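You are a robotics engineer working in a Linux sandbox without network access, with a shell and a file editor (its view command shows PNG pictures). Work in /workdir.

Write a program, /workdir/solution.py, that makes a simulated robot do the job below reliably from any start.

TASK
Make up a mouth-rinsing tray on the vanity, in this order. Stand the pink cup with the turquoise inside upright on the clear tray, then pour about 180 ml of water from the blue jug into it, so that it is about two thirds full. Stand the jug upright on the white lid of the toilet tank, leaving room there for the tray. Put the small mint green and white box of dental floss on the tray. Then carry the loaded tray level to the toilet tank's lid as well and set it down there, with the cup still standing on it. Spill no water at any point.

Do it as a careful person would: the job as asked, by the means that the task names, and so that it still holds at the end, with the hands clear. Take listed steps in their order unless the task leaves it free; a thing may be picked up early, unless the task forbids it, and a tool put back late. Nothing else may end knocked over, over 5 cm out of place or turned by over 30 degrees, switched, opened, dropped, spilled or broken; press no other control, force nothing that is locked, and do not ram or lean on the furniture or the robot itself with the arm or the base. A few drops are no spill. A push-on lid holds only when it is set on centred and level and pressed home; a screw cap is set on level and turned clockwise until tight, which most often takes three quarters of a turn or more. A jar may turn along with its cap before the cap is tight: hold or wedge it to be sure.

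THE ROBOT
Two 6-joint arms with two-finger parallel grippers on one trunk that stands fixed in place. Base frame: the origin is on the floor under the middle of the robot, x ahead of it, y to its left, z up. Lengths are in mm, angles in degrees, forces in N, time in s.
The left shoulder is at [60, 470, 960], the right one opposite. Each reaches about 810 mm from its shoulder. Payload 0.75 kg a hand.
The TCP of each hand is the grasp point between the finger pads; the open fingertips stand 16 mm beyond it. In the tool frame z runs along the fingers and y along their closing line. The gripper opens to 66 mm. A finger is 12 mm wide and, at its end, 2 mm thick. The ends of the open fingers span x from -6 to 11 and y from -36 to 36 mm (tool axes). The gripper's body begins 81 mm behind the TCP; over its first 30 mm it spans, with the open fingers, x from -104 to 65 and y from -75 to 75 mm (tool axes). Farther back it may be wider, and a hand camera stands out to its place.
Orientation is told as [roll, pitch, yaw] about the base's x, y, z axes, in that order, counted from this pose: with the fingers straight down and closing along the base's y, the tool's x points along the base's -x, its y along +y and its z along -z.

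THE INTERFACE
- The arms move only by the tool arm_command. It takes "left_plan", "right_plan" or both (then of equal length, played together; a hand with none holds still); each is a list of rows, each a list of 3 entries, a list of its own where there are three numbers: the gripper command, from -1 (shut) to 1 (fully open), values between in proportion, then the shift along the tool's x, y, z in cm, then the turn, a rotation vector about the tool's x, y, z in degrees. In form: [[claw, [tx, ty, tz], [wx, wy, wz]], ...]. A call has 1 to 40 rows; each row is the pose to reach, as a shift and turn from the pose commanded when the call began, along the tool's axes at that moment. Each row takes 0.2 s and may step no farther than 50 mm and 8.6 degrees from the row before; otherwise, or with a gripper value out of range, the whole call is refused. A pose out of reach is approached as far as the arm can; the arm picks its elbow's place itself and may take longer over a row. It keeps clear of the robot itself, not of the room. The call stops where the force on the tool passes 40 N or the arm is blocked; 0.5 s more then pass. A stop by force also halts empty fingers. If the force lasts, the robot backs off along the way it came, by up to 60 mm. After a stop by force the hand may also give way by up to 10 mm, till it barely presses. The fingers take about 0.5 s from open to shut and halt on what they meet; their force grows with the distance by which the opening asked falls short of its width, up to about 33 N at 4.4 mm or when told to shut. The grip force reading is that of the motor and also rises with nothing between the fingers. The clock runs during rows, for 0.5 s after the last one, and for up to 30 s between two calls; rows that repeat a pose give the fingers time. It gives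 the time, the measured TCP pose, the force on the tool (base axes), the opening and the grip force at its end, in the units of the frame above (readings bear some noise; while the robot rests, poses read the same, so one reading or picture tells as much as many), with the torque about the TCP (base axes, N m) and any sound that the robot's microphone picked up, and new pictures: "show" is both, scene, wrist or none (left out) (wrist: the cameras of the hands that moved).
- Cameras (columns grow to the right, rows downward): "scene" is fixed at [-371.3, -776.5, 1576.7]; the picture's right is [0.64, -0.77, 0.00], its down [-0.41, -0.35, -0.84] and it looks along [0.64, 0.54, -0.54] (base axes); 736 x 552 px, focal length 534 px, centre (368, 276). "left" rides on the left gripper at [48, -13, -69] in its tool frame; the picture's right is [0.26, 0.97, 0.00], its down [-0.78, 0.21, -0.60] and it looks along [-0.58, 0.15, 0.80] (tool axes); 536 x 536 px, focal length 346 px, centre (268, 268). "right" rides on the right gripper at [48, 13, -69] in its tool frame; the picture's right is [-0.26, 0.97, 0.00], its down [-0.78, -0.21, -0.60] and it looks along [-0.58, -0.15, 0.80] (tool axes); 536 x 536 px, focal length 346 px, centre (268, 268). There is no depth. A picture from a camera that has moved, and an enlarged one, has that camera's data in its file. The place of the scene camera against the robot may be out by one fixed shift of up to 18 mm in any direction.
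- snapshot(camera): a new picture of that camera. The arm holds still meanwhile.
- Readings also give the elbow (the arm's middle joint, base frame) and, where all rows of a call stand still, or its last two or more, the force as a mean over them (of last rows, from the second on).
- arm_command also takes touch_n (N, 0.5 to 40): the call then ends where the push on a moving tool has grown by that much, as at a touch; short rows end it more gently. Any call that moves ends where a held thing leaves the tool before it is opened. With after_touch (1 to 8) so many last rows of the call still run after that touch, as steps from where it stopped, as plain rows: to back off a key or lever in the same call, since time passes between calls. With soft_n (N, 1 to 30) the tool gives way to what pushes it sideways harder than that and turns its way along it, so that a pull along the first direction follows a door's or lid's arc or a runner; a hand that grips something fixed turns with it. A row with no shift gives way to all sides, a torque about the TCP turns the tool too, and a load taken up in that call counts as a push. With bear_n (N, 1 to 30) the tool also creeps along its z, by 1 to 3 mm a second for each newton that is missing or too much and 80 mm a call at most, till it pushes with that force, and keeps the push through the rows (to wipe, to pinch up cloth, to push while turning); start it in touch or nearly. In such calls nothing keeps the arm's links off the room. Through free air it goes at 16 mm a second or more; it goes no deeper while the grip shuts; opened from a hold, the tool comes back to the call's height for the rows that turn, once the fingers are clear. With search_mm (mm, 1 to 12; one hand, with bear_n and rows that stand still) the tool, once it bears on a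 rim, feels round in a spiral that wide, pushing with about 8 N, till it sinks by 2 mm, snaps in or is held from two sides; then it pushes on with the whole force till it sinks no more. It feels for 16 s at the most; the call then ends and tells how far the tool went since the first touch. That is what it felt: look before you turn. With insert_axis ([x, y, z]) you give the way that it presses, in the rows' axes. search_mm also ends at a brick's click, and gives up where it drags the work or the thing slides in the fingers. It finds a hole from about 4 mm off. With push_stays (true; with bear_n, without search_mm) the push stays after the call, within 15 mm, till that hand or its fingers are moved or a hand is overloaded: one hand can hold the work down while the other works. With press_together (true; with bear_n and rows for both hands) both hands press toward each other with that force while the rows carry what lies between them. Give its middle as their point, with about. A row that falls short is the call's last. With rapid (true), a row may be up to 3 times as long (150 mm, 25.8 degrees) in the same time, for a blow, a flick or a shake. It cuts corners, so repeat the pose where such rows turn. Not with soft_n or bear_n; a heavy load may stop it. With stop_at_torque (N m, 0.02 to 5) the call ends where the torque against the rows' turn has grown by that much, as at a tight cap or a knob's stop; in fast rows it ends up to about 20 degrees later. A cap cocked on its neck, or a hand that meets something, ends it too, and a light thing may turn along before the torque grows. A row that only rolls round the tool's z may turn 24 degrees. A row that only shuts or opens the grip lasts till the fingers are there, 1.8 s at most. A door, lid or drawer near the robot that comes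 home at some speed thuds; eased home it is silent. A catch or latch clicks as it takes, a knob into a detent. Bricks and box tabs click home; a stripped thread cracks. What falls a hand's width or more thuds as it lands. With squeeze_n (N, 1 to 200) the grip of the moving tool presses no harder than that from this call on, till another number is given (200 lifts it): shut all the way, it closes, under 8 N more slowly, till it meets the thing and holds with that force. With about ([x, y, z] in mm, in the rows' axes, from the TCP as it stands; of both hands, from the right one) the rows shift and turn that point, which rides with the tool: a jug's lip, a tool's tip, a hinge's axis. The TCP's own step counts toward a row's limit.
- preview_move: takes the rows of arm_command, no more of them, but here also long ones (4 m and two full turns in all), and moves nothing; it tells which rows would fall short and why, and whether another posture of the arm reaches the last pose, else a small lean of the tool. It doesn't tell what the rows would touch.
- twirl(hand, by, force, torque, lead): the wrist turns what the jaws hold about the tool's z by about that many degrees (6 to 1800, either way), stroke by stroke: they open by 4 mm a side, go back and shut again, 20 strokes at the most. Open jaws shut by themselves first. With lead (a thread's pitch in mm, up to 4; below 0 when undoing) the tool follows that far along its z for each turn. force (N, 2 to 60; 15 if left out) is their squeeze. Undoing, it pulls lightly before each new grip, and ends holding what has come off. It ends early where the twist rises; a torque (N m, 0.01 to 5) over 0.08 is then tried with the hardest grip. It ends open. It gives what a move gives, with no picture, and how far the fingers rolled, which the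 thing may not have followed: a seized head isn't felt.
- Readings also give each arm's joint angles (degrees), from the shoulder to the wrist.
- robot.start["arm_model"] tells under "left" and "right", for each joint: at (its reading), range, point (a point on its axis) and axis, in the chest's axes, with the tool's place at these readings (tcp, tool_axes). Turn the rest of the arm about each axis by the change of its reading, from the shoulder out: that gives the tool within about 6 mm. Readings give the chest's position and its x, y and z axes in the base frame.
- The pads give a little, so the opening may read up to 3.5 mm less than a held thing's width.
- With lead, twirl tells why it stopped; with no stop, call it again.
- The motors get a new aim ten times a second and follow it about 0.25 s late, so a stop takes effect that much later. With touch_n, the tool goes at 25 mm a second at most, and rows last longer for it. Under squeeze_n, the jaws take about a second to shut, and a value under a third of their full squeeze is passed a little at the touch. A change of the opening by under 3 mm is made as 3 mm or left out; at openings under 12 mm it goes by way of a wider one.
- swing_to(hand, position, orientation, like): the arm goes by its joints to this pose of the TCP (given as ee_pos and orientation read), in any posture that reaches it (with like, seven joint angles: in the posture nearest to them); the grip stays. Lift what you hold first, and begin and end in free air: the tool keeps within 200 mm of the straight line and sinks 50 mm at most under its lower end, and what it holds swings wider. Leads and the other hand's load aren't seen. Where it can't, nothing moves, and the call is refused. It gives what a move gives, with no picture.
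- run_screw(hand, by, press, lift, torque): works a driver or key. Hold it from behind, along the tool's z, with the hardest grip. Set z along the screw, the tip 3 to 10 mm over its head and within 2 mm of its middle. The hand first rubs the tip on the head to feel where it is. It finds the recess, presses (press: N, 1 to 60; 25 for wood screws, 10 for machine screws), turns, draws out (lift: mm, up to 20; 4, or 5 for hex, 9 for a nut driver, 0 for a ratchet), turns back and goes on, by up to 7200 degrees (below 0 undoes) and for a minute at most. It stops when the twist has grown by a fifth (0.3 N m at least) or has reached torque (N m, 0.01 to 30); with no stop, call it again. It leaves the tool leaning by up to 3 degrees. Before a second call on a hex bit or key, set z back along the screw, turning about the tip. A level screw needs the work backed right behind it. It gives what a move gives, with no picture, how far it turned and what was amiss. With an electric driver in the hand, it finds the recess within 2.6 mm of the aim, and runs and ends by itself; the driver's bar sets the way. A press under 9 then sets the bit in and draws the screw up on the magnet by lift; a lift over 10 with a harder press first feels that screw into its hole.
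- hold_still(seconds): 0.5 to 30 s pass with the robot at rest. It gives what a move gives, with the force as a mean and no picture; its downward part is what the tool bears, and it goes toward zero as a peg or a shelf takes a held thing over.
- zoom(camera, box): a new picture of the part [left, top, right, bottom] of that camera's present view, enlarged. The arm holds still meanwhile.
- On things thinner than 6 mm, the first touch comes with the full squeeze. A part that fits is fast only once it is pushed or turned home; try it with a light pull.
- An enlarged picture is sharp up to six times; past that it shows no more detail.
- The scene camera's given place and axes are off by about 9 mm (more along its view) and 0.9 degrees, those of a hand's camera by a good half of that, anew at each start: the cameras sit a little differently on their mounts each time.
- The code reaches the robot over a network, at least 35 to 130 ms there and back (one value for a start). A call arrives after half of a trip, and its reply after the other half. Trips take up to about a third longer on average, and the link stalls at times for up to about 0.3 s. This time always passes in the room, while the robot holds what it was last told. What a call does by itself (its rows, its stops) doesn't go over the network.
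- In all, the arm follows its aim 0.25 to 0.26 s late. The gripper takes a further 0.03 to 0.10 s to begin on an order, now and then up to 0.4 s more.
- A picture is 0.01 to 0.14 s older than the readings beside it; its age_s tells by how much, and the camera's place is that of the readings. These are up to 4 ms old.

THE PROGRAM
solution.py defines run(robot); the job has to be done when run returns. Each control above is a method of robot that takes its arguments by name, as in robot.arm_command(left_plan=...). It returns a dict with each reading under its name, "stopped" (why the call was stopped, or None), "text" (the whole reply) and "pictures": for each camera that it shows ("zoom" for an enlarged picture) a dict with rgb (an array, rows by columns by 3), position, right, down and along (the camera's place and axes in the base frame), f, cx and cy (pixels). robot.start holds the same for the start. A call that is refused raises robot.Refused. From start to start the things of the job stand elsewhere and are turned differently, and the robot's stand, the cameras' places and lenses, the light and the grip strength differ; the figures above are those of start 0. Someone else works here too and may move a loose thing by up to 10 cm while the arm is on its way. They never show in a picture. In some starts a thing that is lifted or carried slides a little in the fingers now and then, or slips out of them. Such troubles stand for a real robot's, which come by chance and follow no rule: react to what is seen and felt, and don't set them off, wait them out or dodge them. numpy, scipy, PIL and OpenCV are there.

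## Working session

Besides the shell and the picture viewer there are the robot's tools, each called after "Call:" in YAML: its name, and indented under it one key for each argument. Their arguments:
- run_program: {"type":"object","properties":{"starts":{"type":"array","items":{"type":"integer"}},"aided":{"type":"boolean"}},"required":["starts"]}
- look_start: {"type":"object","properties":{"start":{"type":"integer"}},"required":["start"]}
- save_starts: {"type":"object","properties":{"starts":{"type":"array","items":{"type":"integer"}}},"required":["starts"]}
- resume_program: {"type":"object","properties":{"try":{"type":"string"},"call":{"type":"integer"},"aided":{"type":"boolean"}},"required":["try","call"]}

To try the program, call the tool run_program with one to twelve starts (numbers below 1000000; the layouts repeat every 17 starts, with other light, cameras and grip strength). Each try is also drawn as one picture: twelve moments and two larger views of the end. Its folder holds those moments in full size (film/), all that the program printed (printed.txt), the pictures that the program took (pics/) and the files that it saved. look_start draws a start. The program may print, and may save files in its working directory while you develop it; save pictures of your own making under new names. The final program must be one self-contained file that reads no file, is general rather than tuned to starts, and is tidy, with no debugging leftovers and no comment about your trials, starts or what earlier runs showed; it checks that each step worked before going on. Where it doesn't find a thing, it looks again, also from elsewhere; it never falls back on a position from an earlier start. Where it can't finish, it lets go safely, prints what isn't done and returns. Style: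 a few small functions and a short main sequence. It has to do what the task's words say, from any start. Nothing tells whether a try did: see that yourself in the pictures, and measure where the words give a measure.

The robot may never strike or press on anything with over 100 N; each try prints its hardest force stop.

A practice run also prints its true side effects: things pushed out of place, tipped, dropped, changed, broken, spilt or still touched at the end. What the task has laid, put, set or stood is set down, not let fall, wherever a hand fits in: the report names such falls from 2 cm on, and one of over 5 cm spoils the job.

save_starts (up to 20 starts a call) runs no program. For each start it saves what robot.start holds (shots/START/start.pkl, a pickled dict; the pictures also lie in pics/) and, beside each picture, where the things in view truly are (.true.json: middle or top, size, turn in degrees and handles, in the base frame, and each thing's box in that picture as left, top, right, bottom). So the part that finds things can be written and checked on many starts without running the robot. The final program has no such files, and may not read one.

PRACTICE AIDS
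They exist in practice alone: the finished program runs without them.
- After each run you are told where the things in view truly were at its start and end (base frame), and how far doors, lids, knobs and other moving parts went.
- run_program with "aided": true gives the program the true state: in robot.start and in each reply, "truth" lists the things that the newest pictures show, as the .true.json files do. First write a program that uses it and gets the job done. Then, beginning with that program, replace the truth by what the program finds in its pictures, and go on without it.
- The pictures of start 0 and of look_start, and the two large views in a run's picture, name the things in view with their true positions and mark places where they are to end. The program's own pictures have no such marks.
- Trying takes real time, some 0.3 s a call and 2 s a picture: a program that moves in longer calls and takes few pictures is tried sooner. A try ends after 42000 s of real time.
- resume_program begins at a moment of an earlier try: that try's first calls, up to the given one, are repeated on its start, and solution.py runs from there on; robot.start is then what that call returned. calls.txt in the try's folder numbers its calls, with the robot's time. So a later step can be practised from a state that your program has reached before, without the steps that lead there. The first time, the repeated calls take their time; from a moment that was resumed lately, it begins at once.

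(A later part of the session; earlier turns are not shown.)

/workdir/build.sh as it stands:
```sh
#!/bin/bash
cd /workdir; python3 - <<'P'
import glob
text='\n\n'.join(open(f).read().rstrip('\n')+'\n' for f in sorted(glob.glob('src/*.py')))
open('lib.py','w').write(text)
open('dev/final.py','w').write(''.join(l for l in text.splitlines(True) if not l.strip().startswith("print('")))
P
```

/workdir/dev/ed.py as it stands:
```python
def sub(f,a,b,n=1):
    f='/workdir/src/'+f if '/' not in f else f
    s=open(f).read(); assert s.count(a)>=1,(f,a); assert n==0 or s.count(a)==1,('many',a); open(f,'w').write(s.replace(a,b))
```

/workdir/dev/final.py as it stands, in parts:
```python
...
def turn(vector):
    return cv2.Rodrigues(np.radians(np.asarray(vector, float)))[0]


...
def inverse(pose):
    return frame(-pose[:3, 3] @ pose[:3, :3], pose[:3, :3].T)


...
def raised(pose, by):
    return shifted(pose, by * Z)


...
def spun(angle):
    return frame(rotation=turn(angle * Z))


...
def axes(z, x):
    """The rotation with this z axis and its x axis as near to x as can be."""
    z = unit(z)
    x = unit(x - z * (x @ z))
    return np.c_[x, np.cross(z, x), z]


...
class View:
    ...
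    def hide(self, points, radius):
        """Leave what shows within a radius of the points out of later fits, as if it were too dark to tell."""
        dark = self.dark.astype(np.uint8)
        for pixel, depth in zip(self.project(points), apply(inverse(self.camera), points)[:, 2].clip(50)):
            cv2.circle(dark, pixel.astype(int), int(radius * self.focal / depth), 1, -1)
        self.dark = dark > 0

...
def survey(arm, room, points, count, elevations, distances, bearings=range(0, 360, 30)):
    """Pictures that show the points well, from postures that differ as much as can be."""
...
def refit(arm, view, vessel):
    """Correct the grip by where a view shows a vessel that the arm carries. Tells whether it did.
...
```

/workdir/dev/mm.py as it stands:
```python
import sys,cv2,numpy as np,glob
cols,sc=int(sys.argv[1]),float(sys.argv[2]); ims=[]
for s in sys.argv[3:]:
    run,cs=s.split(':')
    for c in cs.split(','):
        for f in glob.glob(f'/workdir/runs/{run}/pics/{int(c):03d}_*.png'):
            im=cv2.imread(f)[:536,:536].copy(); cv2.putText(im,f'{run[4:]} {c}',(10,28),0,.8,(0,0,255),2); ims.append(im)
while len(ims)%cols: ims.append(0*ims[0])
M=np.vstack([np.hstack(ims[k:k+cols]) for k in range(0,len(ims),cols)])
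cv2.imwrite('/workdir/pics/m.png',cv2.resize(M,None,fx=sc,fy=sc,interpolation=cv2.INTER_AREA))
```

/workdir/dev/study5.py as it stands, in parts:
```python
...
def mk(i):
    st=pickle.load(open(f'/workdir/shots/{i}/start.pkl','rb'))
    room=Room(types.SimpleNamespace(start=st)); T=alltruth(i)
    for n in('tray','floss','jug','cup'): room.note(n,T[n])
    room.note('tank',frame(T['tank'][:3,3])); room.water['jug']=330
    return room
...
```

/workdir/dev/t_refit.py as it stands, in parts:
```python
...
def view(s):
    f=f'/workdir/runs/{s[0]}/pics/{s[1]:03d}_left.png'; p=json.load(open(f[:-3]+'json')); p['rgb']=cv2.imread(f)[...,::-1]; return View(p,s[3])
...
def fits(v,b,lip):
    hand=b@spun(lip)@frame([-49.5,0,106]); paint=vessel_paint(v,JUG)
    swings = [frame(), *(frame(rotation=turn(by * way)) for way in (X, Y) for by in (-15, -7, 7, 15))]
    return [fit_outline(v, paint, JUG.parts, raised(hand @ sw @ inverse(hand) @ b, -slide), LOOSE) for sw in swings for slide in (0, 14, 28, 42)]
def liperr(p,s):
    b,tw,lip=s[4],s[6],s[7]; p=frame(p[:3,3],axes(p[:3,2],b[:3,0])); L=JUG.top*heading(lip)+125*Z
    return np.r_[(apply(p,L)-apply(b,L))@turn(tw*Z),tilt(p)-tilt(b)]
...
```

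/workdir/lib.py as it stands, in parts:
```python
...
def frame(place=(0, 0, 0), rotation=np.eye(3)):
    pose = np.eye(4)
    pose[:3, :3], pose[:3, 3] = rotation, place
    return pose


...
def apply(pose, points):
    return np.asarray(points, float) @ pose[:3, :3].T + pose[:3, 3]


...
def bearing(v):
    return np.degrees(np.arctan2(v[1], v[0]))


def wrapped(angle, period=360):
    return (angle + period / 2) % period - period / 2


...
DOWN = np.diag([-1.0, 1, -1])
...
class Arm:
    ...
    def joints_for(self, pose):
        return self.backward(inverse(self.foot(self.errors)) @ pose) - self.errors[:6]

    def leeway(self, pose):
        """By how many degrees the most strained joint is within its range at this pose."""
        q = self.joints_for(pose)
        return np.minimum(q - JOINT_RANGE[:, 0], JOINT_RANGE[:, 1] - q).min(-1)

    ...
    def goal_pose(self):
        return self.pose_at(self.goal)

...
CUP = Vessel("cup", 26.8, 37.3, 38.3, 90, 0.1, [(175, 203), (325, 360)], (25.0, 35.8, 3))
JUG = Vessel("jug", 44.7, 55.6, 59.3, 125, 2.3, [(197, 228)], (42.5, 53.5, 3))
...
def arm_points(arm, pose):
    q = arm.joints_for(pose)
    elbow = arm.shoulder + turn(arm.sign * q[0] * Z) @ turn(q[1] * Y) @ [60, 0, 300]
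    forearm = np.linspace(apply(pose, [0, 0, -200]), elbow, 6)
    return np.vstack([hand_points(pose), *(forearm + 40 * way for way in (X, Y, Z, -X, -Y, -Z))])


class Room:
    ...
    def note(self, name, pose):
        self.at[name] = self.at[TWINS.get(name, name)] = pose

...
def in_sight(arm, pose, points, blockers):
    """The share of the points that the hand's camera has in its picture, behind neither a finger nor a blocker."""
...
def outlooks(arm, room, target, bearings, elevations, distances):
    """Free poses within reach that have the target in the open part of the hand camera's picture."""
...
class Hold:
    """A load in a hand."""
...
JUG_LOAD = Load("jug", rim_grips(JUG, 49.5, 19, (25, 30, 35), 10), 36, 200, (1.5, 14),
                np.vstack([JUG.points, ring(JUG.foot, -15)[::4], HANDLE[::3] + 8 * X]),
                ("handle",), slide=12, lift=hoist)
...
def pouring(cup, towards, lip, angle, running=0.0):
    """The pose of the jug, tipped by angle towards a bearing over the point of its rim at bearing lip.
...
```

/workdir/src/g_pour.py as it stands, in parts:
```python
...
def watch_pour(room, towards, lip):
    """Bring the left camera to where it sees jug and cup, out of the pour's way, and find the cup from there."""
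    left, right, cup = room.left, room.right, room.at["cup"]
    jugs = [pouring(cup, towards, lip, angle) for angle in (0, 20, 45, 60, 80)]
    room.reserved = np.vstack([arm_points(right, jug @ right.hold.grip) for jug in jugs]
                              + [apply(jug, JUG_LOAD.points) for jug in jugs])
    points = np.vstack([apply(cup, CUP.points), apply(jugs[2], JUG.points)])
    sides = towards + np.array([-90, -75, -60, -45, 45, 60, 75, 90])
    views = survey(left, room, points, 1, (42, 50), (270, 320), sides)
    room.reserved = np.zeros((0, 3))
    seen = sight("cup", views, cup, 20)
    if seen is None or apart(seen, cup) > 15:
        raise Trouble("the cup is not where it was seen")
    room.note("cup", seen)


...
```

View /workdir/pics/m.png

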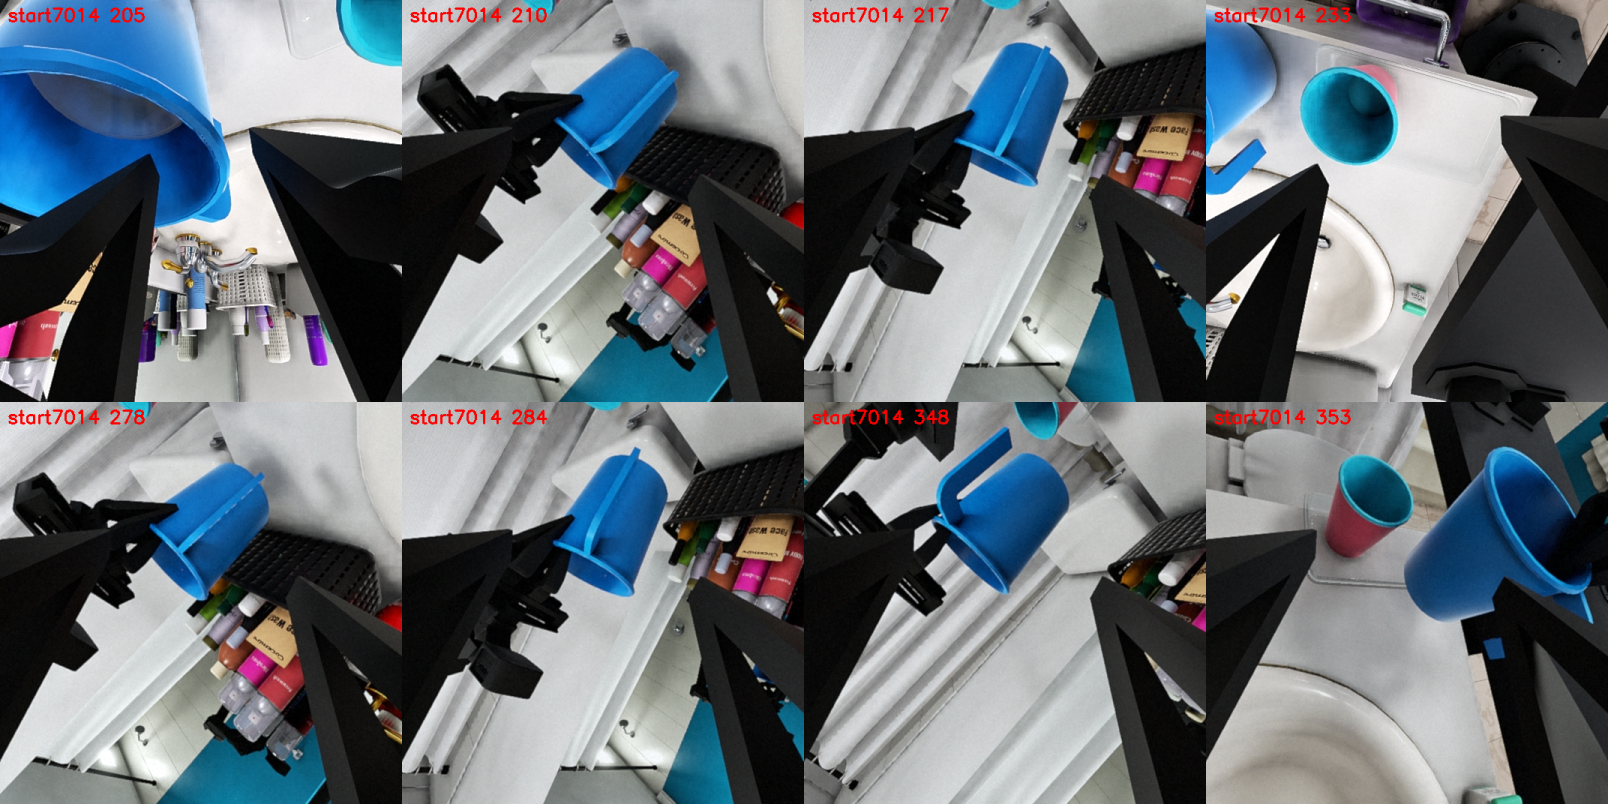

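```bash
cd /workdir/dev; sed -n 1,30p study5.py; cat > study14.py <<'EOF'
import sys; sys.path[:0]=['/workdir/dev']
from study5 import *
import lib
lib.print=lambda *a:None
class Fake:
    def arm_command(s,**k): return dict(stopped=None,text='')
SETS=[((-90,-75,-60,-45,45,60,75,90),(42,50),(270,320)),((-90,-75,-60,-45,45,60,75,90),(35,),(320,370)),(range(-120,121,15),(35,42,50),(270,320,370))]
def one(a):
    cx,cy=a; room=mk(10); room.water['jug']=355; left,right=room.left,room.right; left.robot=right.robot=Fake()
    room.note('cup',frame([cx,cy,784])); room.note('tray',frame([cx-35,cy-7,780])); del room.at['jug'],room.at['handle']
    left.goal=left.joints_for(frame([300,430,1080],DOWN)); out=[]
    for tw in (-60,-45,-30,-15,105,120,135,150,180):
        G=[g for g in JUG_LOAD.grips if abs(wrapped(bearing(g[:3,3])-180))<10]
        g=max(G,key=lambda g:right.leeway(np.array([pouring(room.at['cup'],tw,0,x) for x in (0,40,72)])@g).min())
        jugs=[pouring(room.at['cup'],tw,0,x) for x in (0,20,45,60,80)]
        right.hold=Hold(JUG_LOAD,g,0,{}); right.goal=right.joints_for(jugs[0]@g)
        room.reserved=np.vstack([arm_points(right,j@g) for j in jugs]+[apply(j,JUG.points) for j in jugs])
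        P=np.vstack([apply(room.at['cup'],CUP.points),apply(jugs[2],JUG.points)]); B=arm_points(right,right.goal_pose()); s=f'{tw}:'
        for b,e,d in SETS:
            O=list(outlooks(left,room,P.mean(0),tw+np.array(b),e,d)); s+=f'{len(O)}({max([in_sight(left,p,P,B) for p in O],default=0)*100:.0f})'
        out.append(s)
    return f'{a} '+' '.join(out)
if __name__=='__main__':
    from multiprocessing import Pool
    for r in Pool(2).imap(one,[(366,-48),(379,-68),(413,-15),(430,-60),(460,-50),(300,-60),(370,30)]): print(r)
EOF
time python3 study14.py
```

```text
import sys; sys.path[:0]=['/workdir/dev']
from drv import *
import types,itertools,dataclasses
np.set_printoptions(linewidth=220,suppress=True,precision=0)
END=dataclasses.replace(FLOSS_LOAD,grips=list(wall_grips(32*Z,0,(0,15,30,45),0)),opening=58)
def mk(i):
    st=pickle.load(open(f'/workdir/shots/{i}/start.pkl','rb'))
    room=Room(types.SimpleNamespace(start=st)); T=alltruth(i)
    for n in('tray','floss','jug','cup'): room.note(n,T[n])
    room.note('tank',frame(T['tank'][:3,3])); room.water['jug']=330
    return room
def tell(arm,room,load,ways,tag=''):
    t=time.time(); f=plan(arm,room,load,ways)
    if not f: return f'{tag} NONE',None
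    g,r=f
    return f"{tag} p{180-tilt(g):.0f} c{comfort(arm,room,load,g,in_steps(r)):.0f} t{time.time()-t:.0f}",f
def one(i):
    room=mk(i); left,right=room.left,room.right; out=[str(i)]
    s,f=tell(left,room,CUP_LOAD,ways_to(tray_places(room,[(35,7)],range(0,360,20))),'cup'); out.append(s); room.note('cup',f[1][-1])
    pw,tw=pour_ways(room),ways_to_tank(room)
    def ways(start,grip):
        stows=[route[-1]@grip for route in tw(start,grip)]
        return pw(start,grip) if right.leeway(np.array(stows)).max()>3 else []
    s,f=tell(right,room,JUG_LOAD,ways,'jug'); out.append(s)
    if f:
        right.hold=Hold(JUG_LOAD,f[0],0,{}); right.goal=right.joints_for(f[1][3]@f[0]); del room.at['jug'],room.at['handle']
        s,f=tell(right,room,JUG_LOAD,tw,'stow'); out.append(s); right.hold=None
    room.note('jug',f[1][-1] if f else tank_places(room,(-10,),-160,(90,))[0])
    s,f=tell(left,room,FLOSS_LOAD,ways_to(tray_places(room,[(-62,0)],(90,270,70,110,250,290))),'floss'); out.append(s); room.note('floss',f[1][-1])
    s,f=tell(right,room,TRAY_LOAD,ways_to(tank_places(room,(-10,-28),50,(90,270)),(35,)),f'tray'); out.append(s+('' if not f else f" {(inverse(room.at['tank'])@f[1][-1])[0,3]:.0f} {bearing(f[1][-1][:,0]):.0f} g{f[0][:2,3]} lee {right.leeway(f[1]@f[0])} hb {bearing(room.at['jug'][:,0]):.0f}"))
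(366, -48) -60:0(0)0(0)40(95) -45:8(94)1(97)134(97) -30:26(94)14(95)209(95) -15:47(96)44(96)278(96) 105:0(0)2(96)30(97) 120:0(0)11(97)31(97) 135:6(92)32(97)84(97) 150:41(96)52(97)183(97) 180:136(97)85(97)543(98)
(379, -68) -60:0(0)0(0)30(94) -45:4(94)0(0)103(95) -30:20(94)12(95)192(95) -15:45(96)40(96)261(96) 105:0(0)2(97)7(97) 120:0(0)9(97)26(97) 135:4(92)29(97)73(97) 150:34(96)51(97)167(97) 180:133(97)84(97)513(98)
(413, -15) -60:0(0)0(0)21(93) -45:1(94)0(0)95(96) -30:14(94)8(95)189(95) -15:59(95)33(96)318(96) 105:2(96)0(0)102(98) 120:1(91)11(97)70(97) 135:7(93)27(97)93(97) 150:53(94)51(97)224(97) 180:103(95)84(96)403(96)
(430, -60) -60:0(0)0(0)10(92) -45:0(0)0(0)55(95) -30:10(94)3(95)145(95) -15:38(95)26(96)268(96) 105:0(0)0(0)8(97) 120:0(0)5(97)17(97) 135:1(90)21(97)54(97) 150:22(94)38(97)133(97) 180:92(95)80(97)360(97)
(460, -50) -60:0(0)0(0)2(90) -45:0(0)0(0)35(92) -30:4(94)0(0)118(95) -15:25(94)14(96)235(96) 105:0(0)0(0)55(98) 120:0(0)1(96)14(97) 135:0(0)11(97)49(97) 150:30(94)33(97)150(97) 180:85(92)74(94)316(94)
(300, -60) -60:3(94)0(0)100(95) -45:21(94)11(96)200(96) -30:45(96)41(96)281(96) -15:54(96)64(97)324(97) 105:19(97)16(97)175(98) 120:5(92)30(97)75(97) 135:25(94)51(97)147(97) 150:50(94)70(97)230(97) 180:44(94)75(97)339(97)
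(370, 30) -60:0(0)0(0)55(96) -45:11(94)2(96)163(96) -30:43(94)19(95)274(95) -15:91(95)51(96)403(96) 105:10(96)8(97)166(98) 120:37(96)28(97)244(98) 135:26(94)44(97)156(97) 150:77(94)66(96)282(97) 180:114(95)94(97)485(97)
real	0m51.516s
user	1m28.077s
sys	0m0.117s
```

```bash
cd /workdir; python3 - <<'EOF'
import sys; sys.path.insert(0,'dev')
from ed import sub
sub('g_pour.py','''    sides = towards + np.array([-90, -75, -60, -45, 45, 60, 75, 90])
    views = survey(left, room, points, 1, (42, 50), (270, 320), sides)
''','''    views = (survey(left, room, points, 1, (42, 50), (270, 320), towards + np.r_[-90:-44:15, 45:91:15])
             or survey(left, room, points, 1, (35, 42, 50), (270, 320, 370), towards + np.r_[-120:-29:15, 30:121:15]))
''')
sub('dev/study14.py',"SETS=[","SETS=[(np.r_[-120:-29:15, 30:121:15],(35,42,50),(270,320,370))];_=[")
EOF
./build.sh; awk 'length>120' dev/final.py; cd dev; python3 study14.py
cat > t_refit2.py <<'EOF'
from t_refit import *
class A:
    def pose(s): return s.h
def one(a):
    k,s=a; rng=np.random.default_rng(k); v=view(s); hide(v,s[4],14); T=max(fits(v,s[4],s[7]),key=lambda f:f[2])[0]; T=frame(T[:3,3],axes(T[:3,2],s[4][:3,0]))
    g=spun(s[7])@frame([-49.5,0,106],DOWN)@spun(90); out=[]
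    for slide,piv in ((0,0),(8,4),(20,12)):
        arm=A(); arm.hold=Hold(replace(JUG_LOAD,slide=99),g,0,{'jug':frame()})
        arm.h=raised(T@g,slide)@frame(rng.normal(0,2,3),turn(rng.normal(0,1,3)+piv*rng.choice([-1,1])*Y)); arm.hold.grip=spun(rng.normal(0,3))@g
        ok=refit(arm,view(s),JUG); P=arm.h@inverse(arm.hold.grip)
        out.append(np.linalg.norm((liperr(P,s)-liperr(T,s))[:3]) if ok else -1)
    return out
if __name__=='__main__':
    from multiprocessing import Pool
    E=np.array(Pool(2).map(one,list(enumerate(S)))); np.set_printoptions(precision=1)
    print('fail',(E<0).sum(0),'>5',(E>5).sum(0),np.percentile(E,[50,95,100],axis=0))
    for s,e in zip(S,E):
        if e.min()<0 or e.max()>5: print(s[:3],e)
EOF
time python3 t_refit2.py
```

```text
(366, -48) -60:40(95) -45:134(97) -30:209(95) -15:278(96) 105:27(97) 120:31(97) 135:84(97) 150:183(97) 180:498(98)
(379, -68) -60:30(94) -45:103(95) -30:192(95) -15:261(96) 105:7(97) 120:26(97) 135:73(97) 150:167(97) 180:473(98)
(413, -15) -60:21(93) -45:95(96) -30:189(95) -15:318(96) 105:33(98) 120:64(97) 135:93(97) 150:220(97) 180:403(96)
(430, -60) -60:10(92) -45:55(95) -30:145(95) -15:268(96) 105:7(97) 120:17(97) 135:54(97) 150:133(97) 180:360(97)
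(460, -50) -60:2(90) -45:35(92) -30:118(95) -15:235(96) 105:10(98) 120:14(97) 135:49(97) 150:146(97) 180:316(94)
(300, -60) -60:100(95) -45:200(96) -30:281(96) -15:324(97) 105:121(97) 120:75(97) 135:147(97) 150:230(97) 180:339(97)
(370, 30) -60:55(96) -45:163(96) -30:274(95) -15:403(96) 105:90(98) 120:175(98) 135:156(97) 150:281(97) 180:483(97)multiprocessing.pool.RemoteTraceback: 
"""
Traceback (most recent call last):
  File "/workdir/dev/t_refit2.py", line 10, in one
    ok=refit(arm,view(s),JUG); P=arm.h@inverse(arm.hold.grip)
  File "/workdir/lib.py", line 1216, in refit
    print('refit', vessel.name, np.sort([f[2] for f in fits])[::-1][:18:4].round(2), 'tilt', round(tilt(pose), 1), 'was', round(tilt(hand @ inverse(arm.hold.grip) @ part), 1), (pose - hand @ inverse(arm.hold.grip) @ part)[:3, 3].round(1), 'w', arm.width())
                                                                                                                                                                                                                                                    ^^^^^^^^^
AttributeError: 'A' object has no attribute 'width'
"""

The above exception was the direct cause of the following exception:

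Traceback (most recent call last):
  File "/workdir/dev/t_refit2.py", line 15, in <module>
    E=np.array(Pool(2).map(one,list(enumerate(S)))); np.set_printoptions(precision=1)
               ~~~~~~~~~~~^^^^^^^^^^^^^^^^^^^^^^^^
AttributeError: 'A' object has no attribute 'width'

real	0m3.909s
user	0m7.262s
sys	0m0.140s
```

```bash
cd /workdir/dev; sed -i 's/    def pose(s): return s.h/    def pose(s): return s.h\n    def width(s): return 0/' t_refit2.py; time python3 t_refit2.py
```

```text
fail [0 0 0] >5 [0 1 0] [[ 0.2  0.2  0.3]
 [ 0.9  1.   1.4]
 [ 3.4 13.   1.8]]
('043_start7019', 185, 1) [ 0.4 13.   0.2]
real	1m43.719s
user	3m21.370s
sys	0m1.529s
```

```bash
cd /workdir && ./build.sh && diff solution.py dev/final.py; cp dev/final.py solution.py && cp dev/final.py dev/final_047.py && rm -rf dev/old/src_047 && cp -r src dev/old/src_047 && python3 -c "import solution" && python3 dev/study10.py 2>&1 | cut -c1-40 | tr '\n' ';'
```

```text
334a335
> HANDLE = np.array([[r, 0, 117] for r in range(66, 90, 4)] + [[87, 0, z] for z in range(39, 117, 6)], float)
364a366,372
>     def hide(self, points, radius):
>         """Leave what shows within a radius of the points out of later fits, as if it were too dark to tell."""
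>         dark = self.dark.astype(np.uint8)
>         for pixel, depth in zip(self.project(points), apply(inverse(self.camera), points)[:, 2].clip(50)):
>             cv2.circle(dark, pixel.astype(int), int(radius * self.focal / depth), 1, -1)
>         self.dark = dark > 0
> 
532d539
< HANDLE = np.array([[r, 0, 117] for r in range(66, 90, 4)] + [[87, 0, z] for z in range(39, 117, 6)], float)
1188c1195,1198
<     """Correct the grip by where a view shows a vessel that the arm carries. Tells whether it did."""
---
>     """Correct the grip by where a view shows a vessel that the arm carries. Tells whether it did.
> 
>     The farther a fit lies from where the vessel was believed to be, the better it has to match.
>     """
1190a1201,1202
>     if vessel is JUG:
>         view.hide(apply(believed, HANDLE), 14)
1194c1206
<     pose, _, share = max(fits, key=lambda fit: fit[2])
---
>     pose, _, share = max(fits, key=lambda fit: fit[2] - 0.002 * np.linalg.norm((fit[0] - believed)[:3, 3]))
1224c1236
<     height = (CUP.rim + 5) * np.tan(slope) + 5 / np.cos(slope) + np.interp(angle, (0, 35), (26, 0))
---
>     height = (CUP.rim + 5) * np.tan(slope) + 7 / np.cos(slope) + np.interp(angle, (0, 35), (26, 0))
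1251,1252c1263,1264
<     sides = towards + np.array([-90, -75, -60, -45, 45, 60, 75, 90])
<     views = survey(left, room, points, 1, (42, 50), (270, 320), sides)
---
>     views = (survey(left, room, points, 1, (42, 50), (270, 320), towards + np.r_[-90:-44:15, 45:91:15])
>              or survey(left, room, points, 1, (35, 42, 50), (270, 320, 370), towards + np.r_[-120:-29:15, 30:121:15]))
0 | p35 c15 q[42. 66.] hoist z[ 41.  46.;1 | p30 c11 q[41. 67.] hoist z[ 41.  46.;2 | p30 c18 q[39. 70.] hoist z[ 40.  46.;3 | p30 c13 q[41. 67.] hoist z[ 41.  46.;4 | p35 c11 q[44. 62.] hoist z[ 41.  46.;5 | p30 c11 q[41. 67.] hoist z[ 41.  46.;6 | p30 c11 q[41. 67.] hoist z[ 41.  46.;7 | p35 c4 q[48. 55.] hoist z[ 41.  47. ;8 | p25 c18 q[37. 72.] hoist z[ 40.  46.;9 | p30 c11 q[41. 67.] hoist z[ 41.  46.;10 | p35 c18 q[37. 76.] hoist z[ 40.  45;11 | p35 c4 q[48. 55.] hoist z[ 41.  47.;12 | FETCH H side52/over99 B side38/over;13 | p35 c5 q[48. 56.] hoist z[ 41.  47.;14 | FETCH H side63/over99 B side38/over;15 | FETCH H side99/over99 B side38/over;16 | p35 c4 q[48. 55.] hoist z[ 41.  47.;
```

Call:
run_program:
  starts: [7031,7035,7029,7023]

```text
start 7031: the program ran to its end; ended at 687 s after 232 calls; force stops 0; side effects: none; picture: runs/047_start7031/film.png
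truly, at the start (base frame, mm): rinsing cup middle [293.0, 114.0, 825.0], turned -97.0 degrees; clear tray top [333.0, -51.0, 783.0], turned -1.0 degrees; bath jug middle [518.0, -23.0, 843.0], turned 97.0 degrees; toilet tank lid top [676.0, -493.0, 720.0], turned -90.0 degrees; dental floss box middle [253.0, 254.0, 798.0], turned -13.0 degrees; clear tray middle [333.0, -51.0, 794.0], turned -1.0 degrees; floss box lid middle [253.0, 254.0, 822.0], turned to -0.0 degrees (shut 0.0, open 140.0); argan oil bottle cap middle [666.0, -108.0, 941.0], turned -90.0 degrees; tea tree oil bottle cap middle [670.0, -64.0, 924.0], turned -90.0 degrees; aloe gel bottle cap middle [702.0, -119.0, 967.0], turned -90.0 degrees; nail remover bottle cap middle [656.0, -19.0, 906.0], turned -90.0 degrees; serum bottle cap middle [687.0, -21.0, 947.0], turned -90.0 degrees; argan oil bottle middle [666.0, -108.0, 872.0], turned -90.0 degrees; tea tree oil bottle middle [670.0, -64.0, 856.0], turned -90.0 degrees; face wash tube middle [663.0, 42.0, 869.0], turned -98.0 degrees; micellar water bottle cap middle [735.0, -94.0, 975.0], turned -90.0 degrees
truly, at the end (base frame, mm): rinsing cup middle [647.0, -482.0, 769.0], turned -167.0 degrees; clear tray top [646.0, -443.0, 723.0], turned -91.0 degrees; bath jug middle [652.0, -634.0, 782.0], turned 68.0 degrees; toilet tank lid top [676.0, -493.0, 720.0], turned -90.0 degrees; dental floss box middle [643.0, -382.0, 742.0], turned -1.0 degrees; clear tray middle [646.0, -443.0, 734.0], turned -91.0 degrees
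truly, parts that move: floss box lid turns from 0 (shut) to 140 (open) degrees: -0 at the start, -0 to -0 on the way, -0 at the end; body mist can button slides from 0 (shut) to 3 (open) mm: -0 at the start, -0 to -0 on the way, -0 at the end; basin cold tap turns from 0 (shut) to 80 (open) degrees: 0 at the start, 0 to 0 on the way, 0 at the end; soap dispenser pump slides from 0 (shut) to 14 (open) mm: -0 at the start, -0 to -0 on the way, -0 at the end; pop-up drain rod slides from 0 (shut) to 30 (open) mm: -0 at the start, -0 to -0 on the way, -0 at the end; basin stopper slides from 0 (shut) to 10 (open) mm: 0 at the start, 0 to 0 on the way, 0 at the end; basin hot tap turns from 0 (shut) to 80 (open) degrees: 0 at the start, 0 to 0 on the way, 0 at the end; flush lever turns from 0 (shut) to 35 (open) degrees: -0 at the start, -0 to -0 on the way, -0 at the end
Done, with 185 ml in the cup.

start 7035: the program ran to its end; ended at 783 s after 270 calls; force stops 0; side effects: none; picture: runs/047_start7035/film.png
truly, at the start (base frame, mm): rinsing cup middle [260.0, 140.0, 825.0], turned -90.0 degrees; clear tray top [330.0, 30.0, 783.0], turned 0.0 degrees; bath jug middle [516.0, 70.0, 843.0], turned 94.0 degrees; toilet tank lid top [676.0, -443.0, 720.0], turned -90.0 degrees; dental floss box middle [275.0, 263.0, 798.0], turned -180.0 degrees; clear tray middle [330.0, 30.0, 794.0], turned 0.0 degrees; floss box lid middle [275.0, 263.0, 822.0], turned to -0.0 degrees (shut 0.0, open 140.0); nail remover bottle cap middle [656.0, 31.0, 906.0], turned -90.0 degrees; argan oil bottle cap middle [666.0, -58.0, 941.0], turned -90.0 degrees; serum bottle cap middle [687.0, 28.0, 947.0], turned -90.0 degrees; tea tree oil bottle cap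 middle [670.0, -14.0, 924.0], turned -90.0 degrees; face wash tube middle [663.0, 92.0, 869.0], turned -98.0 degrees; nail remover bottle middle [656.0, 31.0, 847.0], turned -90.0 degrees
truly, at the end (base frame, mm): rinsing cup middle [653.0, -429.0, 769.0], turned 125.0 degrees; clear tray top [650.0, -391.0, 723.0], turned -90.0 degrees; bath jug middle [653.0, -580.0, 782.0], turned 81.0 degrees; toilet tank lid top [676.0, -443.0, 720.0], turned -90.0 degrees; dental floss box middle [648.0, -329.0, 742.0], turned -180.0 degrees; clear tray middle [650.0, -391.0, 734.0], turned -90.0 degrees
truly, parts that move: floss box lid turns from 0 (shut) to 140 (open) degrees: -0 at the start, -0 to -0 on the way, -0 at the end; body mist can button slides from 0 (shut) to 3 (open) mm: -0 at the start, -0 to -0 on the way, -0 at the end; basin cold tap turns from 0 (shut) to 80 (open) degrees: 0 at the start, 0 to 0 on the way, 0 at the end; soap dispenser pump slides from 0 (shut) to 14 (open) mm: -0 at the start, -0 to -0 on the way, -0 at the end; pop-up drain rod slides from 0 (shut) to 30 (open) mm: -0 at the start, -0 to -0 on the way, -0 at the end; basin stopper slides from 0 (shut) to 10 (open) mm: 0 at the start, 0 to 0 on the way, 0 at the end; basin hot tap turns from 0 (shut) to 80 (open) degrees: 0 at the start, 0 to 0 on the way, 0 at the end; flush lever turns from 0 (shut) to 35 (open) degrees: -0 at the start, -0 to -0 on the way, -0 at the end
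Done, with 186 ml in the cup.

start 7029: the program ran to its end; ended at 689 s after 237 calls; force stops 0; side effects: none; picture: runs/047_start7029/film.png
truly, at the start (base frame, mm): rinsing cup middle [330.0, 97.0, 825.0], turned -98.0 degrees; clear tray top [330.0, -20.0, 783.0], turned 0.0 degrees; bath jug middle [517.0, -41.0, 843.0], turned 93.0 degrees; toilet tank lid top [676.0, -493.0, 720.0], turned -90.0 degrees; dental floss box middle [296.0, 201.0, 798.0], turned 142.0 degrees; clear tray middle [330.0, -20.0, 794.0], turned 0.0 degrees; floss box lid middle [296.0, 201.0, 822.0], turned to -0.0 degrees (shut 0.0, open 140.0); nail remover bottle cap middle [656.0, -19.0, 906.0], turned -90.0 degrees; serum bottle cap middle [687.0, -22.0, 947.0], turned -90.0 degrees; tea tree oil bottle cap middle [670.0, -64.0, 924.0], turned -90.0 degrees; argan oil bottle cap middle [666.0, -108.0, 941.0], turned -90.0 degrees; face wash tube middle [663.0, 42.0, 869.0], turned -98.0 degrees; nail remover bottle middle [656.0, -19.0, 847.0], turned -90.0 degrees; body mist can cap middle [726.0, 55.0, 1011.0], turned -110.0 degrees; body mist can button middle [726.0, 55.0, 1011.0], slid to -0.0 (shut 0.0, open 3.0); body mist can cap middle [728.0, 12.0, 1006.0], turned -110.0 degrees
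truly, at the end (base frame, mm): rinsing cup middle [649.0, -476.0, 769.0], turned 46.0 degrees; clear tray top [647.0, -443.0, 723.0], turned -89.0 degrees; bath jug middle [668.0, -635.0, 782.0], turned 54.0 degrees; toilet tank lid top [676.0, -493.0, 720.0], turned -90.0 degrees; dental floss box middle [645.0, -381.0, 742.0], turned 0.0 degrees; clear tray middle [647.0, -443.0, 734.0], turned -89.0 degrees
truly, parts that move: floss box lid turns from 0 (shut) to 140 (open) degrees: -0 at the start, -0 to -0 on the way, -0 at the end; body mist can button slides from 0 (shut) to 3 (open) mm: -0 at the start, -0 to -0 on the way, -0 at the end; soap dispenser pump slides from 0 (shut) to 14 (open) mm: -0 at the start, -0 to -0 on the way, -0 at the end; basin cold tap turns from 0 (shut) to 80 (open) degrees: 0 at the start, 0 to 0 on the way, 0 at the end; basin stopper slides from 0 (shut) to 10 (open) mm: 0 at the start, 0 to 0 on the way, 0 at the end; flush lever turns from 0 (shut) to 35 (open) degrees: -0 at the start, -0 to -0 on the way, -0 at the end; face wash tube flip lid turns from 0 (shut) to 150 (open) degrees: -0 at the start, -0 to -0 on the way, -0 at the end
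Done, with 180 ml in the cup.

start 7023: the program ran to its end; ended at 685 s after 232 calls; force stops 0; side effects: none; picture: runs/047_start7023/film.png
truly, at the start (base frame, mm): rinsing cup middle [271.0, 169.0, 825.0], turned 48.0 degrees; clear tray top [290.0, -47.0, 783.0], turned -168.0 degrees; bath jug middle [519.0, -13.0, 843.0], turned 77.0 degrees; toilet tank lid top [676.0, -493.0, 720.0], turned -90.0 degrees; dental floss box middle [263.0, 295.0, 798.0], turned 135.0 degrees; clear tray middle [290.0, -47.0, 794.0], turned -168.0 degrees; floss box lid middle [263.0, 295.0, 822.0], turned to -0.0 degrees (shut 0.0, open 140.0); nail remover bottle cap middle [656.0, -19.0, 906.0], turned -90.0 degrees; serum bottle cap middle [687.0, -21.0, 947.0], turned -90.0 degrees; tea tree oil bottle cap middle [670.0, -64.0, 924.0], turned -90.0 degrees; argan oil bottle cap middle [666.0, -108.0, 941.0], turned -90.0 degrees; face wash tube middle [663.0, 42.0, 869.0], turned -98.0 degrees; nail remover bottle middle [656.0, -19.0, 847.0], turned -90.0 degrees; body mist can cap middle [726.0, 55.0, 1011.0], turned -110.0 degrees; body mist can button middle [726.0, 55.0, 1011.0], slid to -0.0 (shut 0.0, open 3.0)
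truly, at the end (base frame, mm): rinsing cup middle [652.0, -479.0, 769.0], turned -141.0 degrees; clear tray top [647.0, -444.0, 723.0], turned 90.0 degrees; bath jug middle [661.0, -638.0, 782.0], turned 46.0 degrees; toilet tank lid top [676.0, -493.0, 720.0], turned -90.0 degrees; dental floss box middle [644.0, -384.0, 742.0], turned 160.0 degrees; clear tray middle [647.0, -444.0, 734.0], turned 90.0 degrees; lotion bottle cap middle [343.0, 654.0, 965.0], turned 125.0 degrees; hair oil bottle cap middle [388.0, 669.0, 963.0], turned -90.0 degrees; toothbrush middle [264.0, 637.0, 874.0], turned -166.0 degrees; deodorant stick cap middle [293.0, 692.0, 939.0], turned -40.0 degrees; mouthwash bottle cap middle [475.0, 645.0, 957.0], turned -70.0 degrees; lotion bottle middle [343.0, 654.0, 877.0], turned 125.0 degrees; deodorant stick cap middle [329.0, 717.0, 945.0], turned -28.0 degrees; eye wash bottle middle [405.0, 636.0, 875.0], turned -90.0 degrees; hairbrush middle [427.0, 689.0, 884.0], turned -101.0 degrees; hair oil bottle middle [388.0, 669.0, 881.0], turned -90.0 degrees
truly, parts that move: floss box lid turns from 0 (shut) to 140 (open) degrees: -0 at the start, -0 to -0 on the way, -0 at the end; body mist can button slides from 0 (shut) to 3 (open) mm: -0 at the start, -0 to -0 on the way, -0 at the end; basin stopper slides from 0 (shut) to 10 (open) mm: 0 at the start, 0 to 0 on the way, 0 at the end; basin cold tap turns from 0 (shut) to 80 (open) degrees: 0 at the start, 0 to 0 on the way, 0 at the end; soap dispenser pump slides from 0 (shut) to 14 (open) mm: -0 at the start, -0 to -0 on the way, -0 at the end; pop-up drain rod slides from 0 (shut) to 30 (open) mm: -0 at the start, -0 to -0 on the way, -0 at the end; flush lever turns from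 0 (shut) to 35 (open) degrees: -0 at the start, -0 to -0 on the way, -0 at the end
Done, with 193 ml in the cup.
```

```bash
cd /workdir; ls; ls dev; cmp solution.py dev/final_047.py && echo same; wc solution.py; cat dev/ends.sh; ls -d */047* 2>/dev/null
```

```text
__pycache__
build.sh
dev
lib.py
pics
runs
shots
solution.py
src
start0
summ.py
__pycache__
audit.py
audit2.py
base.py
drv.py
ed.py
ends.sh
final.py
final_034.py
final_038.py
final_040.py
final_043.py
final_047.py
fingers.py
fit1.py
fit2.py
fit3.py
fric.py
fric2.py
fric3.py
frompics.py
h_bite.py
h_hoist.py
h_move.py
h_rel.py
h_shuttle.py
layouts.pkl
mk_pourset.py
mk_tankset.py
mk_trayset.py
mm.py
mont.py
nn.sh
off.py
old
rec.py
rect.py
s010.py
s012.py
state
study1.py
study10.py
study11.py
study12.py
study13.py
study14.py
study2.py
study3.py
study4.py
study5.py
study6.py
study7.py
study8.py
study9.py
t_7002.py
t_7005.py
t_7005b.py
t_7006.py
t_7006b.py
t_app.py
t_app2.py
t_app3.py
t_back.py
t_bal.py
t_basket.py
t_bite.py
t_cal.py
t_cmd.py
t_corner.py
t_drops.py
t_early.py
t_ev.py
t_find.py
t_floss.py
t_floss2.py
t_floss3.py
t_force.py
t_handle.py
t_jug.py
t_lag.py
t_lag2.py
t_level.py
t_level2.py
t_lip.py
t_map.py
t_moved.py
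t_prof.py
t_rect.py
t_refit.py
t_refit2.py
t_shift.py
t_show.py
t_slip.py
t_slip2.py
t_stop.py
t_tank.py
t_tau.py
t_there.py
t_tint.py
t_tray.py
t_tray2.py
t_tray3.py
t_tray4.py
t_tray5.py
t_vol.py
track.py
vis.py
vol.py
wrap.py
x_shoulder.py
same
 1509  9230 71302 solution.py
#!/bin/bash
a=(); for r in "$@"; do c=$(ls /workdir/runs/$r/pics | grep png | tail -4 | head -2 | cut -c1-3 | tr '\n' ','); a+=("$r:${c%,}"); done
python3 /workdir/dev/mm.py 4 0.7 "${a[@]}"
runs/047_start7023
runs/047_start7029
runs/047_start7031
runs/047_start7035
```

Call:
save_starts:
  starts: [7031,7035,7029,7023]

```text
shots/7031: start.pkl, pics/000_scene.true.json, pics/000_right.true.json, pics/000_left.true.json
shots/7035: start.pkl, pics/000_scene.true.json, pics/000_right.true.json, pics/000_left.true.json
shots/7029: start.pkl, pics/000_scene.true.json, pics/000_right.true.json, pics/000_left.true.json
shots/7023: start.pkl, pics/000_scene.true.json, pics/000_right.true.json, pics/000_left.true.json
```

```bash
cd /workdir; dev/ends.sh 047_start7031 047_start7035 047_start7029 047_start7023; cd dev; for s in audit2 audit track; do echo == $s; timeout 250 python3 $s.py 047_start7031 047_start7035 047_start7029 047_start7023 2>&1 | tail -40; done; ls ../runs/047_start7031
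```

```text
== audit2
047_start7031
 cup [371.2 -49.2] towards -45
  143 cup shift [ 0. -0.] tilt 1 lip err [-1.1  0.3  6.2] gap 21.6 plan gap 21.2 share 0.96 hb 90.0
  145 cup shift [0. 0.] tilt 1 lip err [0.3 0.5 6.7] gap 20.7 plan gap 21.2 share 0.96 hb 90.0
  147 cup shift [0.1 0.2] tilt 28 lip err [ 1.1 -0.4 14.1] gap 17.1 plan gap 10.2 share 0.86 hb 
  149 cup shift [0.2 0.1] tilt 37 lip err [ 5.5  2.1 -0.3] gap 2.5 plan gap 6.9 share 0.67 hb 
  151 cup shift [ 0.1 -0.2] tilt 45 lip err [ 4.1  2.1 -4.7] gap 0.5 plan gap 6.8 share 0.85 hb 
  154 cup shift [-0.  -0.1] tilt 47 lip err [ 1.4 -1.8 -7. ] gap 0.5 plan gap 6.8 share 0.89 hb 
  159 cup shift [0.1 0.4] tilt 1 lip err [-2.3 -1.2 10.1] gap 24.2 plan gap 21.1 share 0.97 hb 96.0
047_start7035
 cup [366.4  32.3] towards -30
  178 cup shift [-0.  0.] tilt 1 lip err [-3.8  1.6  9.7] gap 25.0 plan gap 21.2 share 0.97 hb 110.0
  180 cup shift [-0.1  0.2] tilt 1 lip err [-3.7  1.5  9.6] gap 24.8 plan gap 21.2 share 0.96 hb 108.0
  182 cup shift [-0.3  0.4] tilt 25 lip err [13.   1.2  8.6] gap 4.9 plan gap 11.9 share 0.84 hb 
  185 cup shift [-0.1  0.3] tilt 41 lip err [ 4.4 -1.4  3.4] gap 6.1 plan gap 6.8 share 0.85 hb 
  187 cup shift [ 0.1 -0.1] tilt 49 lip err [-4.1 23.7 21.3] gap 28.3 plan gap 6.8 share 0.72 hb 
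  189 cup shift [-0.  -0.2] tilt 47 lip err [ 2.   0.6 -2.5] gap 3.6 plan gap 6.8 share 0.72 hb 
  198 cup shift [-0.1  0.5] tilt 2 lip err [-1.  -3.7 12. ] gap 23.5 plan gap 21.1 share 0.96 hb 110.0
047_start7029
 cup [365.8 -16.6] towards -45
  139 cup shift [ 0. -0.] tilt 1 lip err [-2.4  1.9  8.1] gap 24.4 plan gap 21.2 share 0.98 hb 110.0
  141 cup shift [-0.1 -0. ] tilt 1 lip err [-0.9  1.4  8.2] gap 22.9 plan gap 21.2 share 0.99 hb 110.0
  143 cup shift [-0.3 -0.1] tilt 28 lip err [ 3.9  2.2 13.9] gap 14.6 plan gap 10.4 share 0.92 hb 
  145 cup shift [-0.1 -0.1] tilt 40 lip err [2.2 0.5 2.3] gap 7.0 plan gap 6.8 share 0.87 hb 
  147 cup shift [-0.1 -0.2] tilt 46 lip err [ 0.3 -1.2 -7.1] gap 1.0 plan gap 6.8 share 0.80 hb 
  149 cup shift [-0.2  0. ] tilt 46 lip err [ 0.5 -2.2 -8.7] gap -0.3 plan gap 6.8 share 0.80 hb 
  159 cup shift [0.2 0.1] tilt 0 lip err [-2.  -2.6 10.6] gap 24.1 plan gap 21.2 share 1.00 hb 110.0
047_start7023
 cup [325.  -33.6] towards -47
  147 cup shift [ 0. -0.] tilt 1 lip err [ 1.  -1.4  0.5] gap 20.0 plan gap 21.1 share 0.93 hb 72.0
  149 cup shift [-0.   0.4] tilt 1 lip err [ 1.6 -2.   0.9] gap 19.4 plan gap 21.1 share 0.91 hb 72.0
  151 cup shift [-0.   0.2] tilt 28 lip err [ 2.  -0.4 17.5] gap 18.3 plan gap 10.4 share 0.76 hb 
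  153 cup shift [-0.3  0. ] tilt 41 lip err [ 2.7 -1.9  4.4] gap 8.2 plan gap 6.9 share 0.93 hb 
  155 cup shift [-0.3 -0.1] tilt 46 lip err [ 0.8 -1.6 -3.5] gap 3.6 plan gap 6.9 share 0.92 hb 
  157 cup shift [-0.3  0. ] tilt 47 lip err [ 1.4 -2.3 -2.7] gap 3.8 plan gap 6.9 share 0.94 hb 
  162 cup shift [-0.2  0.1] tilt 4 lip err [ -1.8 -11.4   1.2] gap 21.4 plan gap 20.5 share 0.91 hb 74.0
== audit
047_start7031 | [143, 145, 147, 149, 151, 154, 159] cup [371.2 -49.2] shift [0.3 0.2] ml 185.46090921813553 | end ml [188.1 189.  188.1 185.5]
047_start7035 | [178, 180, 182, 185, 187, 189, 198] cup [366.4  32.3] shift [0.2 0.5] ml 186.34360852151423 | end ml [190.8 191.7 190.8 186.3]
047_start7029 | [143, 145, 147, 149, 159] cup [365.6 -16.4] shift [ 0.4 -0.3] ml 180.1990024918848 | end ml [185.5 186.3 183.7 183.7]
047_start7023 | [147, 149, 151, 153, 155, 157, 162] cup [325.  -33.6] shift [-0.   0.3] ml 193.46425794911138 | end ml [193.5 193.5 191.7 193.5]
== track
047_start7031 
  [292. 114.] @0.1s: 1l 6l 9l 12l 17l 19l 22l 26r 29r 34r 36r 39r 42r 58r 63l 66l 68l 72l 
  [298. 144.] @191.7s: 78r 
  [372. -48.] @236.4s: 100l 103l 106r 110r 112r 116r 118r 131l 138l 143l 145l 147l 149l 151l 154l 159l 161l 196r 199r 215l 219l 223r 225r 228r 231r 233r
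047_start7035 
  [257. 138.] @0.1s: 1l 6l 9l 12l 16l 21l 31r 35r 38r 41r 58r 63l 66l 69l 72l 
  [258. 168.] @185.9s: 78r 
  [367.  34.] @231.7s: 100l 103l 107r 111r 113r 115r 119r 123l 126l 151r 153r 155r 158r 161r 166l 178l 180l 182l 185l 187l 189l 198l 200l 234r 238r 256l 259l 263r 266r 268r 271r 274r
047_start7029 
  [332.  97.] @0.1s: 1l 6l 9l 11l 15l 18l 20l 24r 27r 31r 34r 36r 39r 51r 55r 59l 67l 70l 
  [366. -17.] @227.1s: 97l 101l 104r 108r 110r 116r 128l 139l 141l 143l 145l 147l 149l 159l 161l 187l 195r 199r 215l 218l 222r 225r 227r 231r
047_start7023 
  [273. 172.] @0.1s: 1l 6l 8l 11l 15l 18l 20l 26r 29r 31r 34r 38r 54r 62l 65l 67l 
  [326. -33.] @221.7s: 101l 105l 109r 112r 115r 117r 121r 136l 147l 149l 151l 153l 155l 157l 162l 164l 195r 198r 215l 218l 223r 226r 228r 232r 234r
calls.txt
film
film.png
pics
printed.txt
solution.py
```

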